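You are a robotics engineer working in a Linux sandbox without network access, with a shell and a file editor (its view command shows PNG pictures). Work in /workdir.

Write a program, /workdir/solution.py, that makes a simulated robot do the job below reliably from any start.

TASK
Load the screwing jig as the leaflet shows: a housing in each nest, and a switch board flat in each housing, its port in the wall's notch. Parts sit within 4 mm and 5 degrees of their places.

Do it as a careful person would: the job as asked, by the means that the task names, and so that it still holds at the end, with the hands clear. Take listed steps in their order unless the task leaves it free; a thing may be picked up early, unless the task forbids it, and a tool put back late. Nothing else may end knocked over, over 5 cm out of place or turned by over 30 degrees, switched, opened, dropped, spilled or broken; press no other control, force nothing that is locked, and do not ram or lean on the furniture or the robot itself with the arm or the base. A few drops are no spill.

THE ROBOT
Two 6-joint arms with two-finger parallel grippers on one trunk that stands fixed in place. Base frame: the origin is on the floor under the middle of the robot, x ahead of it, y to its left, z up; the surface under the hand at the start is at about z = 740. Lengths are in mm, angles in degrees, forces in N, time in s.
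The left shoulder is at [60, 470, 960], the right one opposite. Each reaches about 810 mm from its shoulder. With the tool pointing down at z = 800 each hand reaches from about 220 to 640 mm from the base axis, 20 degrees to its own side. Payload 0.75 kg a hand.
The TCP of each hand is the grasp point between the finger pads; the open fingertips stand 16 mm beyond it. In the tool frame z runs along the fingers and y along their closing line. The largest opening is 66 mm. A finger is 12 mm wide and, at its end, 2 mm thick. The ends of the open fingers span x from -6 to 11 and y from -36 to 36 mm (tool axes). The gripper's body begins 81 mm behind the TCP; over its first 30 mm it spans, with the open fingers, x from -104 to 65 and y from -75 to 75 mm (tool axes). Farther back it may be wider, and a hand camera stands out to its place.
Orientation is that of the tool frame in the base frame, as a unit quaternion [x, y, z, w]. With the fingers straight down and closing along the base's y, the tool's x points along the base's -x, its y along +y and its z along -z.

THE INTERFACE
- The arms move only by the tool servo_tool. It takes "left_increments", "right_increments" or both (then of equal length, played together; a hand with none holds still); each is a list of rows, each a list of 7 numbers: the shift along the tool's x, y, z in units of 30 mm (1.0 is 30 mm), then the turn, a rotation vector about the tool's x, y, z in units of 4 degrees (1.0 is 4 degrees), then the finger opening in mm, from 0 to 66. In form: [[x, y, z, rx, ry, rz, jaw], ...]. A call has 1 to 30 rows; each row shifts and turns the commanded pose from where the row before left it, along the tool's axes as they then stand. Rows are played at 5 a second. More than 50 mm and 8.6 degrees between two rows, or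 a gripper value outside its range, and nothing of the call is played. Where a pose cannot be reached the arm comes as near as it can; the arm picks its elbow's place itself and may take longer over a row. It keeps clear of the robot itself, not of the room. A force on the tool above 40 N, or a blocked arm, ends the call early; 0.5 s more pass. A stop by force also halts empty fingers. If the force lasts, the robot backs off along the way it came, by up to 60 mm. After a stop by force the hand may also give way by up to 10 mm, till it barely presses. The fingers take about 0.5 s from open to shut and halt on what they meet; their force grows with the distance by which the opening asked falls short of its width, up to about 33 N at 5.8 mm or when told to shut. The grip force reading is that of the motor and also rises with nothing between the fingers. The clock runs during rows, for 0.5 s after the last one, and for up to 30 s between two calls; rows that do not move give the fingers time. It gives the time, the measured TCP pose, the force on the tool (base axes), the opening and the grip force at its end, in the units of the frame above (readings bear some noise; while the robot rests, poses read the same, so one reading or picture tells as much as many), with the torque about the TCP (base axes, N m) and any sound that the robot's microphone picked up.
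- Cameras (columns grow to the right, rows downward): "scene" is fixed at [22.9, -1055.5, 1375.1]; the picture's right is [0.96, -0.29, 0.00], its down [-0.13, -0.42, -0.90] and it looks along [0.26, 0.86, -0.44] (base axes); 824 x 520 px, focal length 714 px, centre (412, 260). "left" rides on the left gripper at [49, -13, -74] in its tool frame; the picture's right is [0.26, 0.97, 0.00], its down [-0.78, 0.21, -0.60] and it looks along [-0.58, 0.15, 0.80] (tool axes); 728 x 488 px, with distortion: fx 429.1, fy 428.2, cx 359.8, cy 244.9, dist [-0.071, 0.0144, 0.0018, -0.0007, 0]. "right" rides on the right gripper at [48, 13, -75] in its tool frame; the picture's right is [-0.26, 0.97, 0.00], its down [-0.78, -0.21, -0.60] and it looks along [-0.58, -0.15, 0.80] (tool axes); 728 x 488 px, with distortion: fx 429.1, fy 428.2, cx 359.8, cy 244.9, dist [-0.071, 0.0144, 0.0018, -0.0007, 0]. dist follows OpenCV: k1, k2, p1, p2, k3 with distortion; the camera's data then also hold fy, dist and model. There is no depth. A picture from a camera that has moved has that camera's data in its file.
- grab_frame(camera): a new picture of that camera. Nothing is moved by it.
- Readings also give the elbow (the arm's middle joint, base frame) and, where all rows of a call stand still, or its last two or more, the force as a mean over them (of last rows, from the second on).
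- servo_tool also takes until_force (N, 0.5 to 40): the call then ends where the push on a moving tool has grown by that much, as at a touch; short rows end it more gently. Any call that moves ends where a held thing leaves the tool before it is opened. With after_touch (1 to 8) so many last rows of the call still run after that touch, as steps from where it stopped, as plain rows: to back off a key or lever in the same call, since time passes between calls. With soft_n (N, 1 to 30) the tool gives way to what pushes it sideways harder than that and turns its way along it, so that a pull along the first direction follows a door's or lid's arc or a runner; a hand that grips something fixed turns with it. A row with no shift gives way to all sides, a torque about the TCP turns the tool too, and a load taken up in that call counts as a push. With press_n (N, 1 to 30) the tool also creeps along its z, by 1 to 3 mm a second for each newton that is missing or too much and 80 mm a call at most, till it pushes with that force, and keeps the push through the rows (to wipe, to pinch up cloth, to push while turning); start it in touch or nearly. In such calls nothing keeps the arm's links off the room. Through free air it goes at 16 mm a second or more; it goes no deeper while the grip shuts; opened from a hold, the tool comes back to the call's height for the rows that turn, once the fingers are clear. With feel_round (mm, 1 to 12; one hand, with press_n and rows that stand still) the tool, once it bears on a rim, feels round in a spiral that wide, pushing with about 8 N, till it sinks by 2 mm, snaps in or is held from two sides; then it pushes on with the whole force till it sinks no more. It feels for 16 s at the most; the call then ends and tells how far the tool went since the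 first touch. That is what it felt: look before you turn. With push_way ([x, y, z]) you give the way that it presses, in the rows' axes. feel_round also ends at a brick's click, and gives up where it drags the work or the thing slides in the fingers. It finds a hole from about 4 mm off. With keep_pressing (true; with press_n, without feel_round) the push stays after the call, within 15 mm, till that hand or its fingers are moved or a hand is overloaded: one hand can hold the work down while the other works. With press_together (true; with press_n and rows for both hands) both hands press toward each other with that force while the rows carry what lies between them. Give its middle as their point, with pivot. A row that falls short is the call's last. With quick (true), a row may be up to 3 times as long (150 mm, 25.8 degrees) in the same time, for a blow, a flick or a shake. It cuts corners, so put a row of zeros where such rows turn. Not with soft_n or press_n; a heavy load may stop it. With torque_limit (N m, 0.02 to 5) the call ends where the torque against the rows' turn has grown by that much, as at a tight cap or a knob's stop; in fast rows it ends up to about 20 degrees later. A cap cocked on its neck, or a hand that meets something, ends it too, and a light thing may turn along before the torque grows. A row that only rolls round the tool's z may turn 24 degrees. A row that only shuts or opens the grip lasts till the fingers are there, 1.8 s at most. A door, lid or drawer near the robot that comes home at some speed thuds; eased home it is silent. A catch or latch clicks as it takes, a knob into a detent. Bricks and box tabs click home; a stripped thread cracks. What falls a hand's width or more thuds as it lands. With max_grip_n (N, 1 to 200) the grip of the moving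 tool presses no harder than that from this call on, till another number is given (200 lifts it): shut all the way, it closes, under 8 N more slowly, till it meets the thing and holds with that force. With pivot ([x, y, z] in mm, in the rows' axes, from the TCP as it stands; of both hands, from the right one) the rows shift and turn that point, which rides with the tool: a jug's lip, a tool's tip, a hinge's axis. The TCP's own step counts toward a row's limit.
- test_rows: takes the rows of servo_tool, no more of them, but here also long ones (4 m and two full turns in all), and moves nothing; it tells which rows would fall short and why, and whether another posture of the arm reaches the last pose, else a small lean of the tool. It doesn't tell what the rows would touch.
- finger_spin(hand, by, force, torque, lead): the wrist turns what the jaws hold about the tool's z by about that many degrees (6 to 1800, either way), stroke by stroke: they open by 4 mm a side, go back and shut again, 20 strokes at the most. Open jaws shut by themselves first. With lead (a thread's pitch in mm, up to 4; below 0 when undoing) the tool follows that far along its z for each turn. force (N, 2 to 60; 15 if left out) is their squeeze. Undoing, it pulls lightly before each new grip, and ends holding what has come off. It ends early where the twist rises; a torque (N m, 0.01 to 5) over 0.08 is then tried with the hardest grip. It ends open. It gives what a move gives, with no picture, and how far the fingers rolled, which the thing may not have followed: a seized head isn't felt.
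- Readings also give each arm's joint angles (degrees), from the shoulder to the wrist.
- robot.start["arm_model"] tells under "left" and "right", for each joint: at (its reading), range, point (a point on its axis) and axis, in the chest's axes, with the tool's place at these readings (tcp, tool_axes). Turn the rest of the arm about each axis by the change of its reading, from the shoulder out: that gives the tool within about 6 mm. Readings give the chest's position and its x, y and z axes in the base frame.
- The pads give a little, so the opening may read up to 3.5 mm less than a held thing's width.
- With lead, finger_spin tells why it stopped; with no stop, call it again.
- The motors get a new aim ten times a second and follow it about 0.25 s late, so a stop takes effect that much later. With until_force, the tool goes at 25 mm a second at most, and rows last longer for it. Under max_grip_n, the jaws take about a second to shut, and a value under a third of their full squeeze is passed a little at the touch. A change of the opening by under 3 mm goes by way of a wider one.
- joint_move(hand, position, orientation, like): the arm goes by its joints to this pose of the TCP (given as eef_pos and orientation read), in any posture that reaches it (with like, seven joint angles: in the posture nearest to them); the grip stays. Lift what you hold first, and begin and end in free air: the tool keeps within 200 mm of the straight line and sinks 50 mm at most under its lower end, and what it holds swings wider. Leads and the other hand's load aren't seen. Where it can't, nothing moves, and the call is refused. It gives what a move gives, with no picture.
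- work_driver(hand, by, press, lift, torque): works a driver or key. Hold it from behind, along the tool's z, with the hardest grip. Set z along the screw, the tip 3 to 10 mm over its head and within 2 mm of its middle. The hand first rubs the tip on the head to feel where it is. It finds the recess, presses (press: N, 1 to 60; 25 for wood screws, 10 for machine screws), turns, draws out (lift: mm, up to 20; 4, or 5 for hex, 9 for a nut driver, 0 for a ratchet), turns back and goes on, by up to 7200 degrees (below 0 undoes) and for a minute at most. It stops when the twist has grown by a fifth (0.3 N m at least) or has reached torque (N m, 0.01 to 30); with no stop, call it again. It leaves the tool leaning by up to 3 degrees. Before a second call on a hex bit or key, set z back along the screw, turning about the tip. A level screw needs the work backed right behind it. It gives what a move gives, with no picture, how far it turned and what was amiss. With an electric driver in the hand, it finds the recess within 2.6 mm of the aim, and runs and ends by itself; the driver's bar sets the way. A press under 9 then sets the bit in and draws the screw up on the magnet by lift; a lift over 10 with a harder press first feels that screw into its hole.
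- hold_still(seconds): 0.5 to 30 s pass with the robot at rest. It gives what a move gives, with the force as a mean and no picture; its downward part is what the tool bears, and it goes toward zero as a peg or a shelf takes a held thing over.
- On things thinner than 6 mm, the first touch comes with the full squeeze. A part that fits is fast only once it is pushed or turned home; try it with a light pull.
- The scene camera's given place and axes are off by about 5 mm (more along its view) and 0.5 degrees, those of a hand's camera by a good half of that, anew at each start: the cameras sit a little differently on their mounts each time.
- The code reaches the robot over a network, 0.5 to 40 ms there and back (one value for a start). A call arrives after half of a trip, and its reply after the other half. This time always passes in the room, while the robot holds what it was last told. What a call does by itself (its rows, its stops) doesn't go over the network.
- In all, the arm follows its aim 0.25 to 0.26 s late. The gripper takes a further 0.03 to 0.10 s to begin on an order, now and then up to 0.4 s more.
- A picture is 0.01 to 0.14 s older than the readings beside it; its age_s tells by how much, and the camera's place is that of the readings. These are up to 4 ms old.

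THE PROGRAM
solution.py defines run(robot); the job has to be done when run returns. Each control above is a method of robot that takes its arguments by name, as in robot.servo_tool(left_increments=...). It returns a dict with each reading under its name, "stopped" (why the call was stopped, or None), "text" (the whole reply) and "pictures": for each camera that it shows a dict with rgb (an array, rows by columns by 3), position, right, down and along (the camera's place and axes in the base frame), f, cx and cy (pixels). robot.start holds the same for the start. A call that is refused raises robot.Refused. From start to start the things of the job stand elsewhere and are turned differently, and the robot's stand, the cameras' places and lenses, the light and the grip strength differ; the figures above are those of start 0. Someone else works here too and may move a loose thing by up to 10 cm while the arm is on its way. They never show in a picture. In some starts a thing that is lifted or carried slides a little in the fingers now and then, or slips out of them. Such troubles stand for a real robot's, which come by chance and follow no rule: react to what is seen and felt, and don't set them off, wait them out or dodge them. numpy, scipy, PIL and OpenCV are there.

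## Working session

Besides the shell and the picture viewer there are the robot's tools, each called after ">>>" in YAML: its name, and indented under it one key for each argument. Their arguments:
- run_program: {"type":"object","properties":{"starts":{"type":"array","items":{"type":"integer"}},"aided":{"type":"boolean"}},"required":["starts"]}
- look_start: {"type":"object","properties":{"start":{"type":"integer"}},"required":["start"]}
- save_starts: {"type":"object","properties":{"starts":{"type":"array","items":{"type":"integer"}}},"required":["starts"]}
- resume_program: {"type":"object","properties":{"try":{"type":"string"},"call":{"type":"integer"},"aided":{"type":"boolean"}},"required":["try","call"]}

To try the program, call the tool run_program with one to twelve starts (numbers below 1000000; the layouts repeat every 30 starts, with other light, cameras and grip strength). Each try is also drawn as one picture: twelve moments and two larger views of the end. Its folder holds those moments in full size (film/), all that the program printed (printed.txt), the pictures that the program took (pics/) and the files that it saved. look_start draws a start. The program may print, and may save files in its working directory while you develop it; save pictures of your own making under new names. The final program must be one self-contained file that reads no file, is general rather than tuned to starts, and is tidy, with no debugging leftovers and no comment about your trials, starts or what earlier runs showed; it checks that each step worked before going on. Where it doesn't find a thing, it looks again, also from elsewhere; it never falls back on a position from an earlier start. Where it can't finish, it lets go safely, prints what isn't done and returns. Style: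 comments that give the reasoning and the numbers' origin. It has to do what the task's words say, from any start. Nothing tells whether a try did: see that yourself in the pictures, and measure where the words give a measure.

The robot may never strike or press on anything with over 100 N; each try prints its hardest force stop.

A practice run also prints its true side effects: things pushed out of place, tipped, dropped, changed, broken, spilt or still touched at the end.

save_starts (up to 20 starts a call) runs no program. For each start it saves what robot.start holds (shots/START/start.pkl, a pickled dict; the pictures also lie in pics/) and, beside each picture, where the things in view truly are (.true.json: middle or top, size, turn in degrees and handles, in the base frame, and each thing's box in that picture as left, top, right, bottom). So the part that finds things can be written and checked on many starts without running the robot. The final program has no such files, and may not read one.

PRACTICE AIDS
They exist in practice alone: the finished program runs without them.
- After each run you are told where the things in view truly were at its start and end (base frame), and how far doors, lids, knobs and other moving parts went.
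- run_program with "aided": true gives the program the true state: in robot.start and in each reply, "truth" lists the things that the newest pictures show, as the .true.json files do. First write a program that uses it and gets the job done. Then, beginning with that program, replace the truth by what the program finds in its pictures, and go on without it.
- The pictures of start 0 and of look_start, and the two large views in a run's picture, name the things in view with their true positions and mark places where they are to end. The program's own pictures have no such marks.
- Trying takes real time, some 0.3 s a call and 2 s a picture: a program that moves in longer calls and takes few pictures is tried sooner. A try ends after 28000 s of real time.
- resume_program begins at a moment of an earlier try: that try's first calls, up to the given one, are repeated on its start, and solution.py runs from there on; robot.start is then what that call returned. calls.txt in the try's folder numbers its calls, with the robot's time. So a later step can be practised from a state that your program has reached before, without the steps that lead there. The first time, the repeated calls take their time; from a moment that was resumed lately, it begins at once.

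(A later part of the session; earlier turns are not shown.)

>>> run_program:
  starts: [60,61,62,63,64,65,66,67,68,69,70,71]

```text
start 60: the program ran to its end; ended at 434 s after 237 calls; force stops 0; side effects: none; picture: runs/024_start60/film.png
truly, at the start (base frame, mm): open fan housing middle [342.0, 78.0, 765.0], turned 99.0 degrees; switch board middle [303.0, -329.0, 755.0], turned -90.0 degrees; open fan housing middle [353.0, 202.0, 765.0], turned -96.0 degrees; switch board middle [365.0, -329.0, 755.0], turned -90.0 degrees; open fan housing middle [569.0, 238.0, 765.0], turned 55.0 degrees; switch board middle [427.0, -329.0, 755.0], turned -90.0 degrees; right spare rotor middle [294.0, 70.0, 780.0], turned to 0.0 degrees (shut 0.0, open 360.0); middle spare rotor middle [402.0, 197.0, 780.0], turned to -0.0 degrees (shut 0.0, open 360.0); left spare rotor middle [529.0, 266.0, 780.0], turned to -0.0 degrees (shut 0.0, open 360.0); leaflet middle [645.0, -78.0, 873.0], turned -88.0 degrees
truly, at the end (base frame, mm): open fan housing middle [376.0, -212.0, 775.0], turned -90.0 degrees; switch board middle [368.0, -31.0, 782.0], turned -90.0 degrees; open fan housing middle [375.0, -120.0, 775.0], turned -90.0 degrees; switch board middle [369.0, -214.0, 782.0], turned -89.0 degrees; open fan housing middle [375.0, -28.0, 775.0], turned -90.0 degrees; switch board middle [369.0, -122.0, 782.0], turned -91.0 degrees; handle cover middle [375.0, -595.0, 749.0], turned -87.0 degrees; right spare rotor middle [425.0, -212.0, 790.0], turned to 1.2 degrees (shut 0.0, open 360.0); round guard middle [518.0, -580.0, 754.0], turned -90.0 degrees; middle spare rotor middle [424.0, -120.0, 790.0], turned to -0.9 degrees (shut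 0.0, open 360.0); front shell middle [451.0, -690.0, 759.0], turned -90.0 degrees
truly, parts that move: right spare rotor turns from 0 (shut) to 360 (open) degrees: 0 at the start, 0 to 1.2 on the way, 1.2 at the end; middle spare rotor turns from 0 (shut) to 360 (open) degrees: -0 at the start, -1 to -0 on the way, -0.9 at the end; left spare rotor turns from 0 (shut) to 360 (open) degrees: -0 at the start, -0.6 to -0 on the way, -0.6 at the end
Nest 1, housing: the spot for setting it down isn't free.
The jig is loaded.

start 61: the program ran to its end; ended at 453 s after 251 calls; force stops 0; side effects: none; picture: runs/024_start61/film.png
truly, at the start (base frame, mm): open fan housing middle [419.0, 25.0, 765.0], turned 12.0 degrees; switch board middle [303.0, -329.0, 755.0], turned -90.0 degrees; open fan housing middle [316.0, 186.0, 765.0], turned -96.0 degrees; switch board middle [365.0, -329.0, 755.0], turned -90.0 degrees; open fan housing middle [378.0, 301.0, 765.0], turned 95.0 degrees; switch board middle [427.0, -329.0, 755.0], turned -90.0 degrees; right spare rotor middle [410.0, 72.0, 780.0], turned to 0.0 degrees (shut 0.0, open 360.0); left spare rotor middle [330.0, 296.0, 780.0], turned to -0.0 degrees (shut 0.0, open 360.0); middle spare rotor middle [364.0, 181.0, 780.0], turned to -0.0 degrees (shut 0.0, open 360.0); leaflet middle [640.0, 3.0, 873.0], turned -86.0 degrees
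truly, at the end (base frame, mm): open fan housing middle [375.0, -213.0, 775.0], turned -90.0 degrees; switch board middle [367.0, -30.0, 782.0], turned -90.0 degrees; open fan housing middle [374.0, -120.0, 775.0], turned -90.0 degrees; switch board middle [369.0, -216.0, 782.0], turned -90.0 degrees; open fan housing middle [373.0, -28.0, 775.0], turned -90.0 degrees; switch board middle [368.0, -123.0, 782.0], turned -90.0 degrees; handle cover middle [375.0, -595.0, 749.0], turned -87.0 degrees; right spare rotor middle [423.0, -212.0, 790.0], turned to 0.0 degrees (shut 0.0, open 360.0); round guard middle [518.0, -580.0, 754.0], turned -90.0 degrees; middle spare rotor middle [422.0, -120.0, 790.0], turned to -1.0 degrees (shut 0.0, open 360.0); front shell middle [451.0, -690.0, 759.0], turned -90.0 degrees
truly, parts that move: right spare rotor turns from 0 (shut) to 360 (open) degrees: 0 at the start, -0.3 to 0 on the way, 0 at the end; left spare rotor turns from 0 (shut) to 360 (open) degrees: -0 at the start, -0.5 to -0 on the way, -0.1 at the end; middle spare rotor turns from 0 (shut) to 360 (open) degrees: -0 at the start, -1.3 to -0 on the way, -1 at the end
The jig is loaded.

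start 62: the program ran to its end; ended at 373 s after 218 calls; force stops 0; side effects: none; picture: runs/024_start62/film.png
truly, at the start (base frame, mm): open fan housing middle [329.0, -27.0, 765.0], turned -83.0 degrees; switch board middle [303.0, -429.0, 755.0], turned -90.0 degrees; open fan housing middle [314.0, 113.0, 765.0], turned -89.0 degrees; switch board middle [365.0, -429.0, 755.0], turned -90.0 degrees; open fan housing middle [425.0, 229.0, 765.0], turned -82.0 degrees; switch board middle [427.0, -429.0, 755.0], turned -90.0 degrees; right spare rotor middle [377.0, -21.0, 780.0], turned to 0.0 degrees (shut 0.0, open 360.0); middle spare rotor middle [362.0, 113.0, 780.0], turned to -0.0 degrees (shut 0.0, open 360.0); leaflet middle [623.0, -197.0, 873.0], turned -91.0 degrees; left spare rotor middle [473.0, 236.0, 780.0], turned to -0.0 degrees (shut 0.0, open 360.0)
truly, at the end (base frame, mm): open fan housing middle [373.0, -312.0, 775.0], turned -90.0 degrees; switch board middle [369.0, -131.0, 782.0], turned -90.0 degrees; open fan housing middle [375.0, -220.0, 775.0], turned -90.0 degrees; switch board middle [367.0, -315.0, 782.0], turned -90.0 degrees; open fan housing middle [376.0, -128.0, 775.0], turned -90.0 degrees; switch board middle [368.0, -222.0, 782.0], turned -90.0 degrees; right spare rotor middle [422.0, -312.0, 790.0], turned to -0.3 degrees (shut 0.0, open 360.0); middle spare rotor middle [424.0, -220.0, 790.0], turned to 0.2 degrees (shut 0.0, open 360.0); handle cover middle [375.0, -695.0, 749.0], turned -87.0 degrees; left spare rotor middle [424.0, -128.0, 790.0], turned to 0.2 degrees (shut 0.0, open 360.0); round guard middle [518.0, -680.0, 754.0], turned -90.0 degrees; leaflet middle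 [623.0, -197.0, 873.0], turned -91.0 degrees
truly, parts that move: right spare rotor turns from 0 (shut) to 360 (open) degrees: 0 at the start, -0.3 to 0 on the way, -0.3 at the end; middle spare rotor turns from 0 (shut) to 360 (open) degrees: -0 at the start, -0 to 0.5 on the way, 0.2 at the end; left spare rotor turns from 0 (shut) to 360 (open) degrees: -0 at the start, -0.2 to 0.5 on the way, 0.2 at the end
The jig is loaded.

start 63: the program ran to its end; ended at 438 s after 244 calls; force stops 0; side effects: none; picture: runs/024_start63/film.png
truly, at the start (base frame, mm): open fan housing middle [463.0, 31.0, 765.0], turned 36.0 degrees; switch board middle [353.0, -329.0, 755.0], turned -90.0 degrees; open fan housing middle [426.0, 185.0, 765.0], turned -90.0 degrees; switch board middle [415.0, -329.0, 755.0], turned -90.0 degrees; open fan housing middle [510.0, 314.0, 765.0], turned -86.0 degrees; switch board middle [477.0, -329.0, 755.0], turned -90.0 degrees; middle spare rotor middle [475.0, 186.0, 780.0], turned to -0.0 degrees (shut 0.0, open 360.0); right spare rotor middle [434.0, 71.0, 780.0], turned to 0.0 degrees (shut 0.0, open 360.0); left spare rotor middle [559.0, 318.0, 780.0], turned to -0.0 degrees (shut 0.0, open 360.0)
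truly, at the end (base frame, mm): open fan housing middle [423.0, -212.0, 775.0], turned -90.0 degrees; switch board middle [417.0, -123.0, 782.0], turned -90.0 degrees; open fan housing middle [424.0, -120.0, 775.0], turned -90.0 degrees; switch board middle [416.0, -214.0, 782.0], turned -90.0 degrees; open fan housing middle [426.0, -28.0, 775.0], turned -90.0 degrees; switch board middle [420.0, -31.0, 782.0], turned -90.0 degrees; handle cover middle [425.0, -595.0, 749.0], turned -87.0 degrees; right spare rotor middle [472.0, -212.0, 790.0], turned to 0.4 degrees (shut 0.0, open 360.0); round guard middle [568.0, -580.0, 754.0], turned -90.0 degrees; middle spare rotor middle [472.0, -120.0, 790.0], turned to 0.4 degrees (shut 0.0, open 360.0); front shell middle [501.0, -690.0, 759.0], turned -90.0 degrees
truly, parts that move: middle spare rotor turns from 0 (shut) to 360 (open) degrees: -0 at the start, -0 to 0.6 on the way, 0.4 at the end; right spare rotor turns from 0 (shut) to 360 (open) degrees: 0 at the start, -0.2 to 0.4 on the way, 0.4 at the end; left spare rotor turns from 0 (shut) to 360 (open) degrees: -0 at the start, -0.3 to -0 on the way, 0 at the end
Nest 1, housing: it lies so that another grip is needed.
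The jig is loaded.

start 64: the program ran to its end; ended at 386 s after 220 calls; force stops 0; side effects: none; picture: runs/024_start64/film.png
truly, at the start (base frame, mm): open fan housing middle [351.0, 25.0, 765.0], turned -13.0 degrees; switch board middle [253.0, -329.0, 755.0], turned -90.0 degrees; open fan housing middle [300.0, 188.0, 765.0], turned -83.0 degrees; switch board middle [315.0, -329.0, 755.0], turned -90.0 degrees; open fan housing middle [402.0, 297.0, 765.0], turned -95.0 degrees; switch board middle [377.0, -329.0, 755.0], turned -90.0 degrees; right spare rotor middle [362.0, 72.0, 780.0], turned to -0.0 degrees (shut 0.0, open 360.0); leaflet middle [555.0, -3.0, 873.0], turned -97.0 degrees; left spare rotor middle [451.0, 293.0, 780.0], turned to -0.0 degrees (shut 0.0, open 360.0); middle spare rotor middle [348.0, 194.0, 780.0], turned to -0.0 degrees (shut 0.0, open 360.0)
truly, at the end (base frame, mm): open fan housing middle [326.0, -212.0, 775.0], turned -90.0 degrees; switch board middle [320.0, -31.0, 782.0], turned -91.0 degrees; open fan housing middle [323.0, -120.0, 775.0], turned -90.0 degrees; switch board middle [320.0, -214.0, 782.0], turned -90.0 degrees; open fan housing middle [326.0, -28.0, 775.0], turned -90.0 degrees; switch board middle [317.0, -123.0, 782.0], turned -90.0 degrees; right spare rotor middle [374.0, -212.0, 790.0], turned to 0.1 degrees (shut 0.0, open 360.0); handle cover middle [325.0, -595.0, 749.0], turned -87.0 degrees; round guard middle [468.0, -580.0, 754.0], turned -90.0 degrees; middle spare rotor middle [371.0, -120.0, 790.0], turned to 0.6 degrees (shut 0.0, open 360.0); front shell middle [401.0, -690.0, 759.0], turned -90.0 degrees; left spare rotor middle [375.0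, -28.0, 790.0], turned to 0.2 degrees (shut 0.0, open 360.0)
truly, parts that move: right spare rotor turns from 0 (shut) to 360 (open) degrees: -0 at the start, -0.6 to 0.1 on the way, 0.1 at the end; left spare rotor turns from 0 (shut) to 360 (open) degrees: -0 at the start, -0.2 to 0.2 on the way, 0.2 at the end; middle spare rotor turns from 0 (shut) to 360 (open) degrees: -0 at the start, -0 to 0.7 on the way, 0.6 at the end
The jig is loaded.

start 65: the program ran to its end; ended at 348 s after 200 calls; force stops 0; side effects: none; picture: runs/024_start65/film.png
truly, at the start (base frame, mm): open fan housing middle [423.0, -111.0, 765.0], turned -81.0 degrees; switch board middle [253.0, -429.0, 755.0], turned -90.0 degrees; open fan housing middle [412.0, 13.0, 765.0], turned -82.0 degrees; switch board middle [315.0, -429.0, 755.0], turned -90.0 degrees; open fan housing middle [424.0, 140.0, 765.0], turned -97.0 degrees; switch board middle [377.0, -429.0, 755.0], turned -90.0 degrees; left spare rotor middle [473.0, 134.0, 780.0], turned to -0.0 degrees (shut 0.0, open 360.0); middle spare rotor middle [460.0, 20.0, 780.0], turned to -0.0 degrees (shut 0.0, open 360.0); right spare rotor middle [470.0, -103.0, 780.0], turned to 0.0 degrees (shut 0.0, open 360.0); leaflet middle [634.0, -290.0, 873.0], turned -90.0 degrees
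truly, at the end (base frame, mm): open fan housing middle [325.0, -312.0, 775.0], turned -90.0 degrees; switch board middle [317.0, -130.0, 782.0], turned -91.0 degrees; open fan housing middle [323.0, -220.0, 775.0], turned -90.0 degrees; switch board middle [319.0, -315.0, 782.0], turned -90.0 degrees; open fan housing middle [324.0, -128.0, 775.0], turned -90.0 degrees; switch board middle [316.0, -222.0, 782.0], turned -90.0 degrees; right spare rotor middle [374.0, -312.0, 790.0], turned to 0.3 degrees (shut 0.0, open 360.0); middle spare rotor middle [371.0, -220.0, 790.0], turned to -0.3 degrees (shut 0.0, open 360.0); left spare rotor middle [372.0, -128.0, 790.0], turned to -1.1 degrees (shut 0.0, open 360.0); handle cover middle [325.0, -695.0, 749.0], turned -87.0 degrees; leaflet middle [634.0, -290.0, 873.0], turned -90.0 degrees; round guard middle [468.0, -680.0, 754.0], turned -90.0 degrees
truly, parts that move: left spare rotor turns from 0 (shut) to 360 (open) degrees: -0 at the start, -1.2 to -0 on the way, -1.1 at the end; middle spare rotor turns from 0 (shut) to 360 (open) degrees: -0 at the start, -0.6 to -0 on the way, -0.3 at the end; right spare rotor turns from 0 (shut) to 360 (open) degrees: 0 at the start, -0.3 to 0.3 on the way, 0.3 at the end
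The jig is loaded.

start 66: the program ran to its end; ended at 436 s after 235 calls; force stops 0; side effects: none; picture: runs/024_start66/film.png
truly, at the start (base frame, mm): open fan housing middle [422.0, -54.0, 765.0], turned -62.0 degrees; switch board middle [253.0, -379.0, 755.0], turned -90.0 degrees; open fan housing middle [294.0, 118.0, 765.0], turned -60.0 degrees; switch board middle [315.0, -379.0, 755.0], turned -90.0 degrees; open fan housing middle [548.0, 240.0, 765.0], turned 126.0 degrees; switch board middle [377.0, -379.0, 755.0], turned -90.0 degrees; left spare rotor middle [508.0, 212.0, 780.0], turned to -0.0 degrees (shut 0.0, open 360.0); middle spare rotor middle [336.0, 142.0, 780.0], turned to -0.0 degrees (shut 0.0, open 360.0); right spare rotor middle [465.0, -31.0, 780.0], turned to 0.0 degrees (shut 0.0, open 360.0)
truly, at the end (base frame, mm): open fan housing middle [324.0, -263.0, 775.0], turned -90.0 degrees; switch board middle [318.0, -82.0, 782.0], turned -90.0 degrees; open fan housing middle [324.0, -171.0, 775.0], turned -90.0 degrees; switch board middle [318.0, -266.0, 782.0], turned -90.0 degrees; open fan housing middle [324.0, -79.0, 775.0], turned -91.0 degrees; switch board middle [317.0, -173.0, 782.0], turned -91.0 degrees; right spare rotor middle [373.0, -263.0, 790.0], turned to -0.1 degrees (shut 0.0, open 360.0); middle spare rotor middle [372.0, -171.0, 790.0], turned to -2.5 degrees (shut 0.0, open 360.0); handle cover middle [325.0, -645.0, 749.0], turned -87.0 degrees; round guard middle [468.0, -630.0, 754.0], turned -90.0 degrees; left spare rotor middle [373.0, -80.0, 790.0], turned to 1.1 degrees (shut 0.0, open 360.0); front shell middle [401.0, -740.0, 759.0], turned -90.0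 degrees; leaflet middle [661.0, -225.0, 873.0], turned -81.0 degrees
truly, parts that move: left spare rotor turns from 0 (shut) to 360 (open) degrees: -0 at the start, -0 to 1.1 on the way, 1.1 at the end; middle spare rotor turns from 0 (shut) to 360 (open) degrees: -0 at the start, -2.8 to -0 on the way, -2.5 at the end; right spare rotor turns from 0 (shut) to 360 (open) degrees: 0 at the start, -0.5 to 0 on the way, -0.1 at the end
Nest 2, housing: it is no longer where it was seen.
The jig is loaded.

start 67: the program ran to its end; ended at 448 s after 231 calls; force stops 0; side effects: none; picture: runs/024_start67/film.png
truly, at the start (base frame, mm): open fan housing middle [364.0, 19.0, 765.0], turned 29.0 degrees; switch board middle [253.0, -329.0, 755.0], turned -90.0 degrees; open fan housing middle [365.0, 184.0, 765.0], turned -99.0 degrees; switch board middle [315.0, -329.0, 755.0], turned -90.0 degrees; open fan housing middle [430.0, 307.0, 765.0], turned 91.0 degrees; switch board middle [377.0, -329.0, 755.0], turned -90.0 degrees; right spare rotor middle [340.0, 61.0, 780.0], turned to -0.0 degrees (shut 0.0, open 360.0); middle spare rotor middle [413.0, 176.0, 780.0], turned to -0.0 degrees (shut 0.0, open 360.0); left spare rotor middle [382.0, 306.0, 780.0], turned to -0.0 degrees (shut 0.0, open 360.0); leaflet middle [625.0, -106.0, 873.0], turned -98.0 degrees
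truly, at the end (base frame, mm): open fan housing middle [325.0, -212.0, 775.0], turned -90.0 degrees; switch board middle [319.0, -124.0, 782.0], turned -91.0 degrees; open fan housing middle [324.0, -121.0, 775.0], turned -91.0 degrees; switch board middle [319.0, -215.0, 782.0], turned -89.0 degrees; open fan housing middle [326.0, -28.0, 775.0], turned -90.0 degrees; switch board middle [320.0, -31.0, 782.0], turned -90.0 degrees; handle cover middle [325.0, -595.0, 749.0], turned -87.0 degrees; right spare rotor middle [374.0, -212.0, 790.0], turned to 0.8 degrees (shut 0.0, open 360.0); round guard middle [468.0, -580.0, 754.0], turned -90.0 degrees; front shell middle [401.0, -690.0, 759.0], turned -90.0 degrees; middle spare rotor middle [373.0, -121.0, 790.0], turned to 0.3 degrees (shut 0.0, open 360.0)
truly, parts that move: right spare rotor turns from 0 (shut) to 360 (open) degrees: -0 at the start, -0 to 0.8 on the way, 0.8 at the end; middle spare rotor turns from 0 (shut) to 360 (open) degrees: -0 at the start, -0.2 to 0.4 on the way, 0.3 at the end; left spare rotor turns from 0 (shut) to 360 (open) degrees: -0 at the start, -2.5 to 0.3 on the way, -2.4 at the end
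The jig is loaded.

start 68: the program ran to its end; ended at 422 s after 249 calls; force stops 0; side effects: none; picture: runs/024_start68/film.png
truly, at the start (base frame, mm): open fan housing middle [386.0, -77.0, 765.0], turned 3.0 degrees; switch board middle [253.0, -429.0, 755.0], turned -90.0 degrees; open fan housing middle [331.0, 79.0, 765.0], turned -79.0 degrees; switch board middle [315.0, -429.0, 755.0], turned -90.0 degrees; open fan housing middle [354.0, 210.0, 765.0], turned -83.0 degrees; switch board middle [377.0, -429.0, 755.0], turned -90.0 degrees; right spare rotor middle [383.0, -28.0, 780.0], turned to -0.0 degrees (shut 0.0, open 360.0); middle spare rotor middle [378.0, 89.0, 780.0], turned to -0.0 degrees (shut 0.0, open 360.0); left spare rotor middle [402.0, 215.0, 780.0], turned to -0.0 degrees (shut 0.0, open 360.0); leaflet middle [661.0, -268.0, 873.0], turned -92.0 degrees
truly, at the end (base frame, mm): open fan housing middle [324.0, -312.0, 775.0], turned -90.0 degrees; switch board middle [318.0, -224.0, 782.0], turned -90.0 degrees; open fan housing middle [324.0, -221.0, 775.0], turned -90.0 degrees; switch board middle [317.0, -315.0, 782.0], turned -90.0 degrees; open fan housing middle [323.0, -128.0, 775.0], turned -90.0 degrees; switch board middle [316.0, -130.0, 782.0], turned -90.0 degrees; right spare rotor middle [373.0, -312.0, 790.0], turned to 0.2 degrees (shut 0.0, open 360.0); middle spare rotor middle [372.0, -220.0, 790.0], turned to 1.1 degrees (shut 0.0, open 360.0); handle cover middle [325.0, -695.0, 749.0], turned -87.0 degrees; left spare rotor middle [371.0, -128.0, 790.0], turned to 3.1 degrees (shut 0.0, open 360.0); round guard middle [468.0, -680.0, 754.0], turned -90.0 degrees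; leaflet middle [661.0, -268.0, 873.0], turned -92.0 degrees; front shell middle [401.0, -790.0, 759.0], turned -90.0 degrees
truly, parts that move: right spare rotor turns from 0 (shut) to 360 (open) degrees: -0 at the start, -0 to 0.4 on the way, 0.2 at the end; middle spare rotor turns from 0 (shut) to 360 (open) degrees: -0 at the start, -0 to 1.1 on the way, 1.1 at the end; left spare rotor turns from 0 (shut) to 360 (open) degrees: -0 at the start, -0.6 to 3.1 on the way, 3.1 at the end
Nest 3, housing: the left arm was stopped (stopped in row 7 (left hand): the held thing left the tool; the commanded pose is now the measured one).
Nest 3, housing: the right arm was stopped (stopped in row 4 (right hand): the held thing left the tool; the commanded pose is now the measured one).
The jig is loaded.

start 69: the program ran to its end; ended at 369 s after 212 calls; force stops 0; side effects: none; picture: runs/024_start69/film.png
truly, at the start (base frame, mm): open fan housing middle [477.0, -24.0, 765.0], turned -1.0 degrees; switch board middle [303.0, -379.0, 755.0], turned -90.0 degrees; open fan housing middle [309.0, 66.0, 765.0], turned -97.0 degrees; switch board middle [365.0, -379.0, 755.0], turned -90.0 degrees; open fan housing middle [458.0, 226.0, 765.0], turned -114.0 degrees; switch board middle [427.0, -379.0, 755.0], turned -90.0 degrees; middle spare rotor middle [358.0, 60.0, 780.0], turned to -0.0 degrees (shut 0.0, open 360.0); right spare rotor middle [477.0, 25.0, 780.0], turned to 0.0 degrees (shut 0.0, open 360.0); left spare rotor middle [502.0, 206.0, 780.0], turned to -0.0 degrees (shut 0.0, open 360.0); leaflet middle [693.0, -73.0, 873.0], turned -93.0 degrees
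truly, at the end (base frame, mm): open fan housing middle [374.0, -262.0, 775.0], turned -90.0 degrees; switch board middle [368.0, -80.0, 782.0], turned -90.0 degrees; open fan housing middle [374.0, -170.0, 775.0], turned -90.0 degrees; switch board middle [368.0, -265.0, 782.0], turned -90.0 degrees; open fan housing middle [373.0, -78.0, 775.0], turned -90.0 degrees; switch board middle [367.0, -173.0, 782.0], turned -88.0 degrees; right spare rotor middle [423.0, -262.0, 790.0], turned to 0.8 degrees (shut 0.0, open 360.0); handle cover middle [375.0, -645.0, 749.0], turned -87.0 degrees; middle spare rotor middle [422.0, -170.0, 790.0], turned to -0.1 degrees (shut 0.0, open 360.0); round guard middle [518.0, -630.0, 754.0], turned -90.0 degrees; left spare rotor middle [422.0, -78.0, 790.0], turned to -0.9 degrees (shut 0.0, open 360.0); front shell middle [451.0, -740.0, 759.0], turned -90.0 degrees
truly, parts that move: middle spare rotor turns from 0 (shut) to 360 (open) degrees: -0 at the start, -0.5 to -0 on the way, -0.1 at the end; right spare rotor turns from 0 (shut) to 360 (open) degrees: 0 at the start, 0 to 1.7 on the way, 0.8 at the end; left spare rotor turns from 0 (shut) to 360 (open) degrees: -0 at the start, -1 to -0 on the way, -0.9 at the end
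The jig is loaded.

start 70: the program ran to its end; ended at 377 s after 223 calls; force stops 0; side effects: none; picture: runs/024_start70/film.png
truly, at the start (base frame, mm): open fan housing middle [373.0, 43.0, 765.0], turned -29.0 degrees; switch board middle [253.0, -329.0, 755.0], turned -90.0 degrees; open fan housing middle [325.0, 194.0, 765.0], turned -91.0 degrees; switch board middle [315.0, -329.0, 755.0], turned -90.0 degrees; open fan housing middle [366.0, 291.0, 765.0], turned -94.0 degrees; switch board middle [377.0, -329.0, 755.0], turned -90.0 degrees; middle spare rotor middle [373.0, 193.0, 780.0], turned to -0.0 degrees (shut 0.0, open 360.0); left spare rotor middle [414.0, 287.0, 780.0], turned to -0.0 degrees (shut 0.0, open 360.0); right spare rotor middle [397.0, 86.0, 780.0], turned to -0.0 degrees (shut 0.0, open 360.0); leaflet middle [635.0, -120.0, 873.0], turned -88.0 degrees
truly, at the end (base frame, mm): open fan housing middle [326.0, -212.0, 775.0], turned -90.0 degrees; switch board middle [316.0, -31.0, 782.0], turned -89.0 degrees; open fan housing middle [323.0, -120.0, 775.0], turned -90.0 degrees; switch board middle [320.0, -214.0, 782.0], turned -90.0 degrees; open fan housing middle [323.0, -28.0, 775.0], turned -90.0 degrees; switch board middle [317.0, -123.0, 782.0], turned -90.0 degrees; handle cover middle [325.0, -595.0, 749.0], turned -87.0 degrees; right spare rotor middle [375.0, -212.0, 790.0], turned to 0.3 degrees (shut 0.0, open 360.0); round guard middle [468.0, -580.0, 754.0], turned -90.0 degrees; middle spare rotor middle [372.0, -120.0, 790.0], turned to -0.2 degrees (shut 0.0, open 360.0); front shell middle [401.0, -690.0, 759.0], turned -90.0 degrees; left spare rotor middle [371.0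, -28.0, 790.0], turned to -0.1 degrees (shut 0.0, open 360.0)
truly, parts that move: middle spare rotor turns from 0 (shut) to 360 (open) degrees: -0 at the start, -0.4 to -0 on the way, -0.2 at the end; left spare rotor turns from 0 (shut) to 360 (open) degrees: -0 at the start, -0.5 to -0 on the way, -0.1 at the end; right spare rotor turns from 0 (shut) to 360 (open) degrees: -0 at the start, -0.1 to 0.4 on the way, 0.3 at the end
The jig is loaded.

start 71: the program ran to its end; ended at 376 s after 225 calls; force stops 0; side effects: none; picture: runs/024_start71/film.png
truly, at the start (base frame, mm): open fan housing middle [358.0, -8.0, 765.0], turned 60.0 degrees; switch board middle [303.0, -379.0, 755.0], turned -90.0 degrees; open fan housing middle [342.0, 134.0, 765.0], turned -86.0 degrees; switch board middle [365.0, -379.0, 755.0], turned -90.0 degrees; open fan housing middle [305.0, 253.0, 765.0], turned -81.0 degrees; switch board middle [427.0, -379.0, 755.0], turned -90.0 degrees; left spare rotor middle [353.0, 261.0, 780.0], turned to -0.0 degrees (shut 0.0, open 360.0); middle spare rotor middle [391.0, 137.0, 780.0], turned to -0.0 degrees (shut 0.0, open 360.0); right spare rotor middle [316.0, 16.0, 780.0], turned to -0.0 degrees (shut 0.0, open 360.0); leaflet middle [627.0, -222.0, 873.0], turned -85.0 degrees
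truly, at the end (base frame, mm): open fan housing middle [375.0, -263.0, 775.0], turned -90.0 degrees; switch board middle [368.0, -82.0, 782.0], turned -91.0 degrees; open fan housing middle [375.0, -171.0, 775.0], turned -90.0 degrees; switch board middle [368.0, -266.0, 782.0], turned -90.0 degrees; open fan housing middle [375.0, -79.0, 775.0], turned -90.0 degrees; switch board middle [368.0, -174.0, 782.0], turned -90.0 degrees; right spare rotor middle [423.0, -263.0, 790.0], turned to 0.1 degrees (shut 0.0, open 360.0); handle cover middle [375.0, -645.0, 749.0], turned -87.0 degrees; middle spare rotor middle [423.0, -171.0, 790.0], turned to -0.5 degrees (shut 0.0, open 360.0); round guard middle [518.0, -630.0, 754.0], turned -90.0 degrees; leaflet middle [627.0, -222.0, 873.0], turned -85.0 degrees; left spare rotor middle [423.0, -79.0, 790.0], turned to 0.3 degrees (shut 0.0, open 360.0); front shell middle [451.0, -740.0, 759.0], turned -90.0 degrees
truly, parts that move: left spare rotor turns from 0 (shut) to 360 (open) degrees: -0 at the start, -0.4 to 0.3 on the way, 0.3 at the end; middle spare rotor turns from 0 (shut) to 360 (open) degrees: -0 at the start, -0.6 to 0.3 on the way, -0.5 at the end; right spare rotor turns from 0 (shut) to 360 (open) degrees: -0 at the start, -0 to 0.4 on the way, 0.1 at the end
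The jig is loaded.
```

```bash
cd /workdir; cp solution.py dev/final_024.py; cp -r src dev/src_024; cat runs/024_start68/printed.txt; grep -n -i 'thud\|left the tool' runs/024_start68/calls.txt | cut -c1-200 | head
```

```text
Nest 3, housing: the left arm was stopped (stopped in row 7 (left hand): the held thing left the tool; the commanded pose is now the measured one).
Nest 3, housing: the right arm was stopped (stopped in row 4 (right hand): the held thing left the tool; the commanded pose is now the measured one).
The jig is loaded.
```

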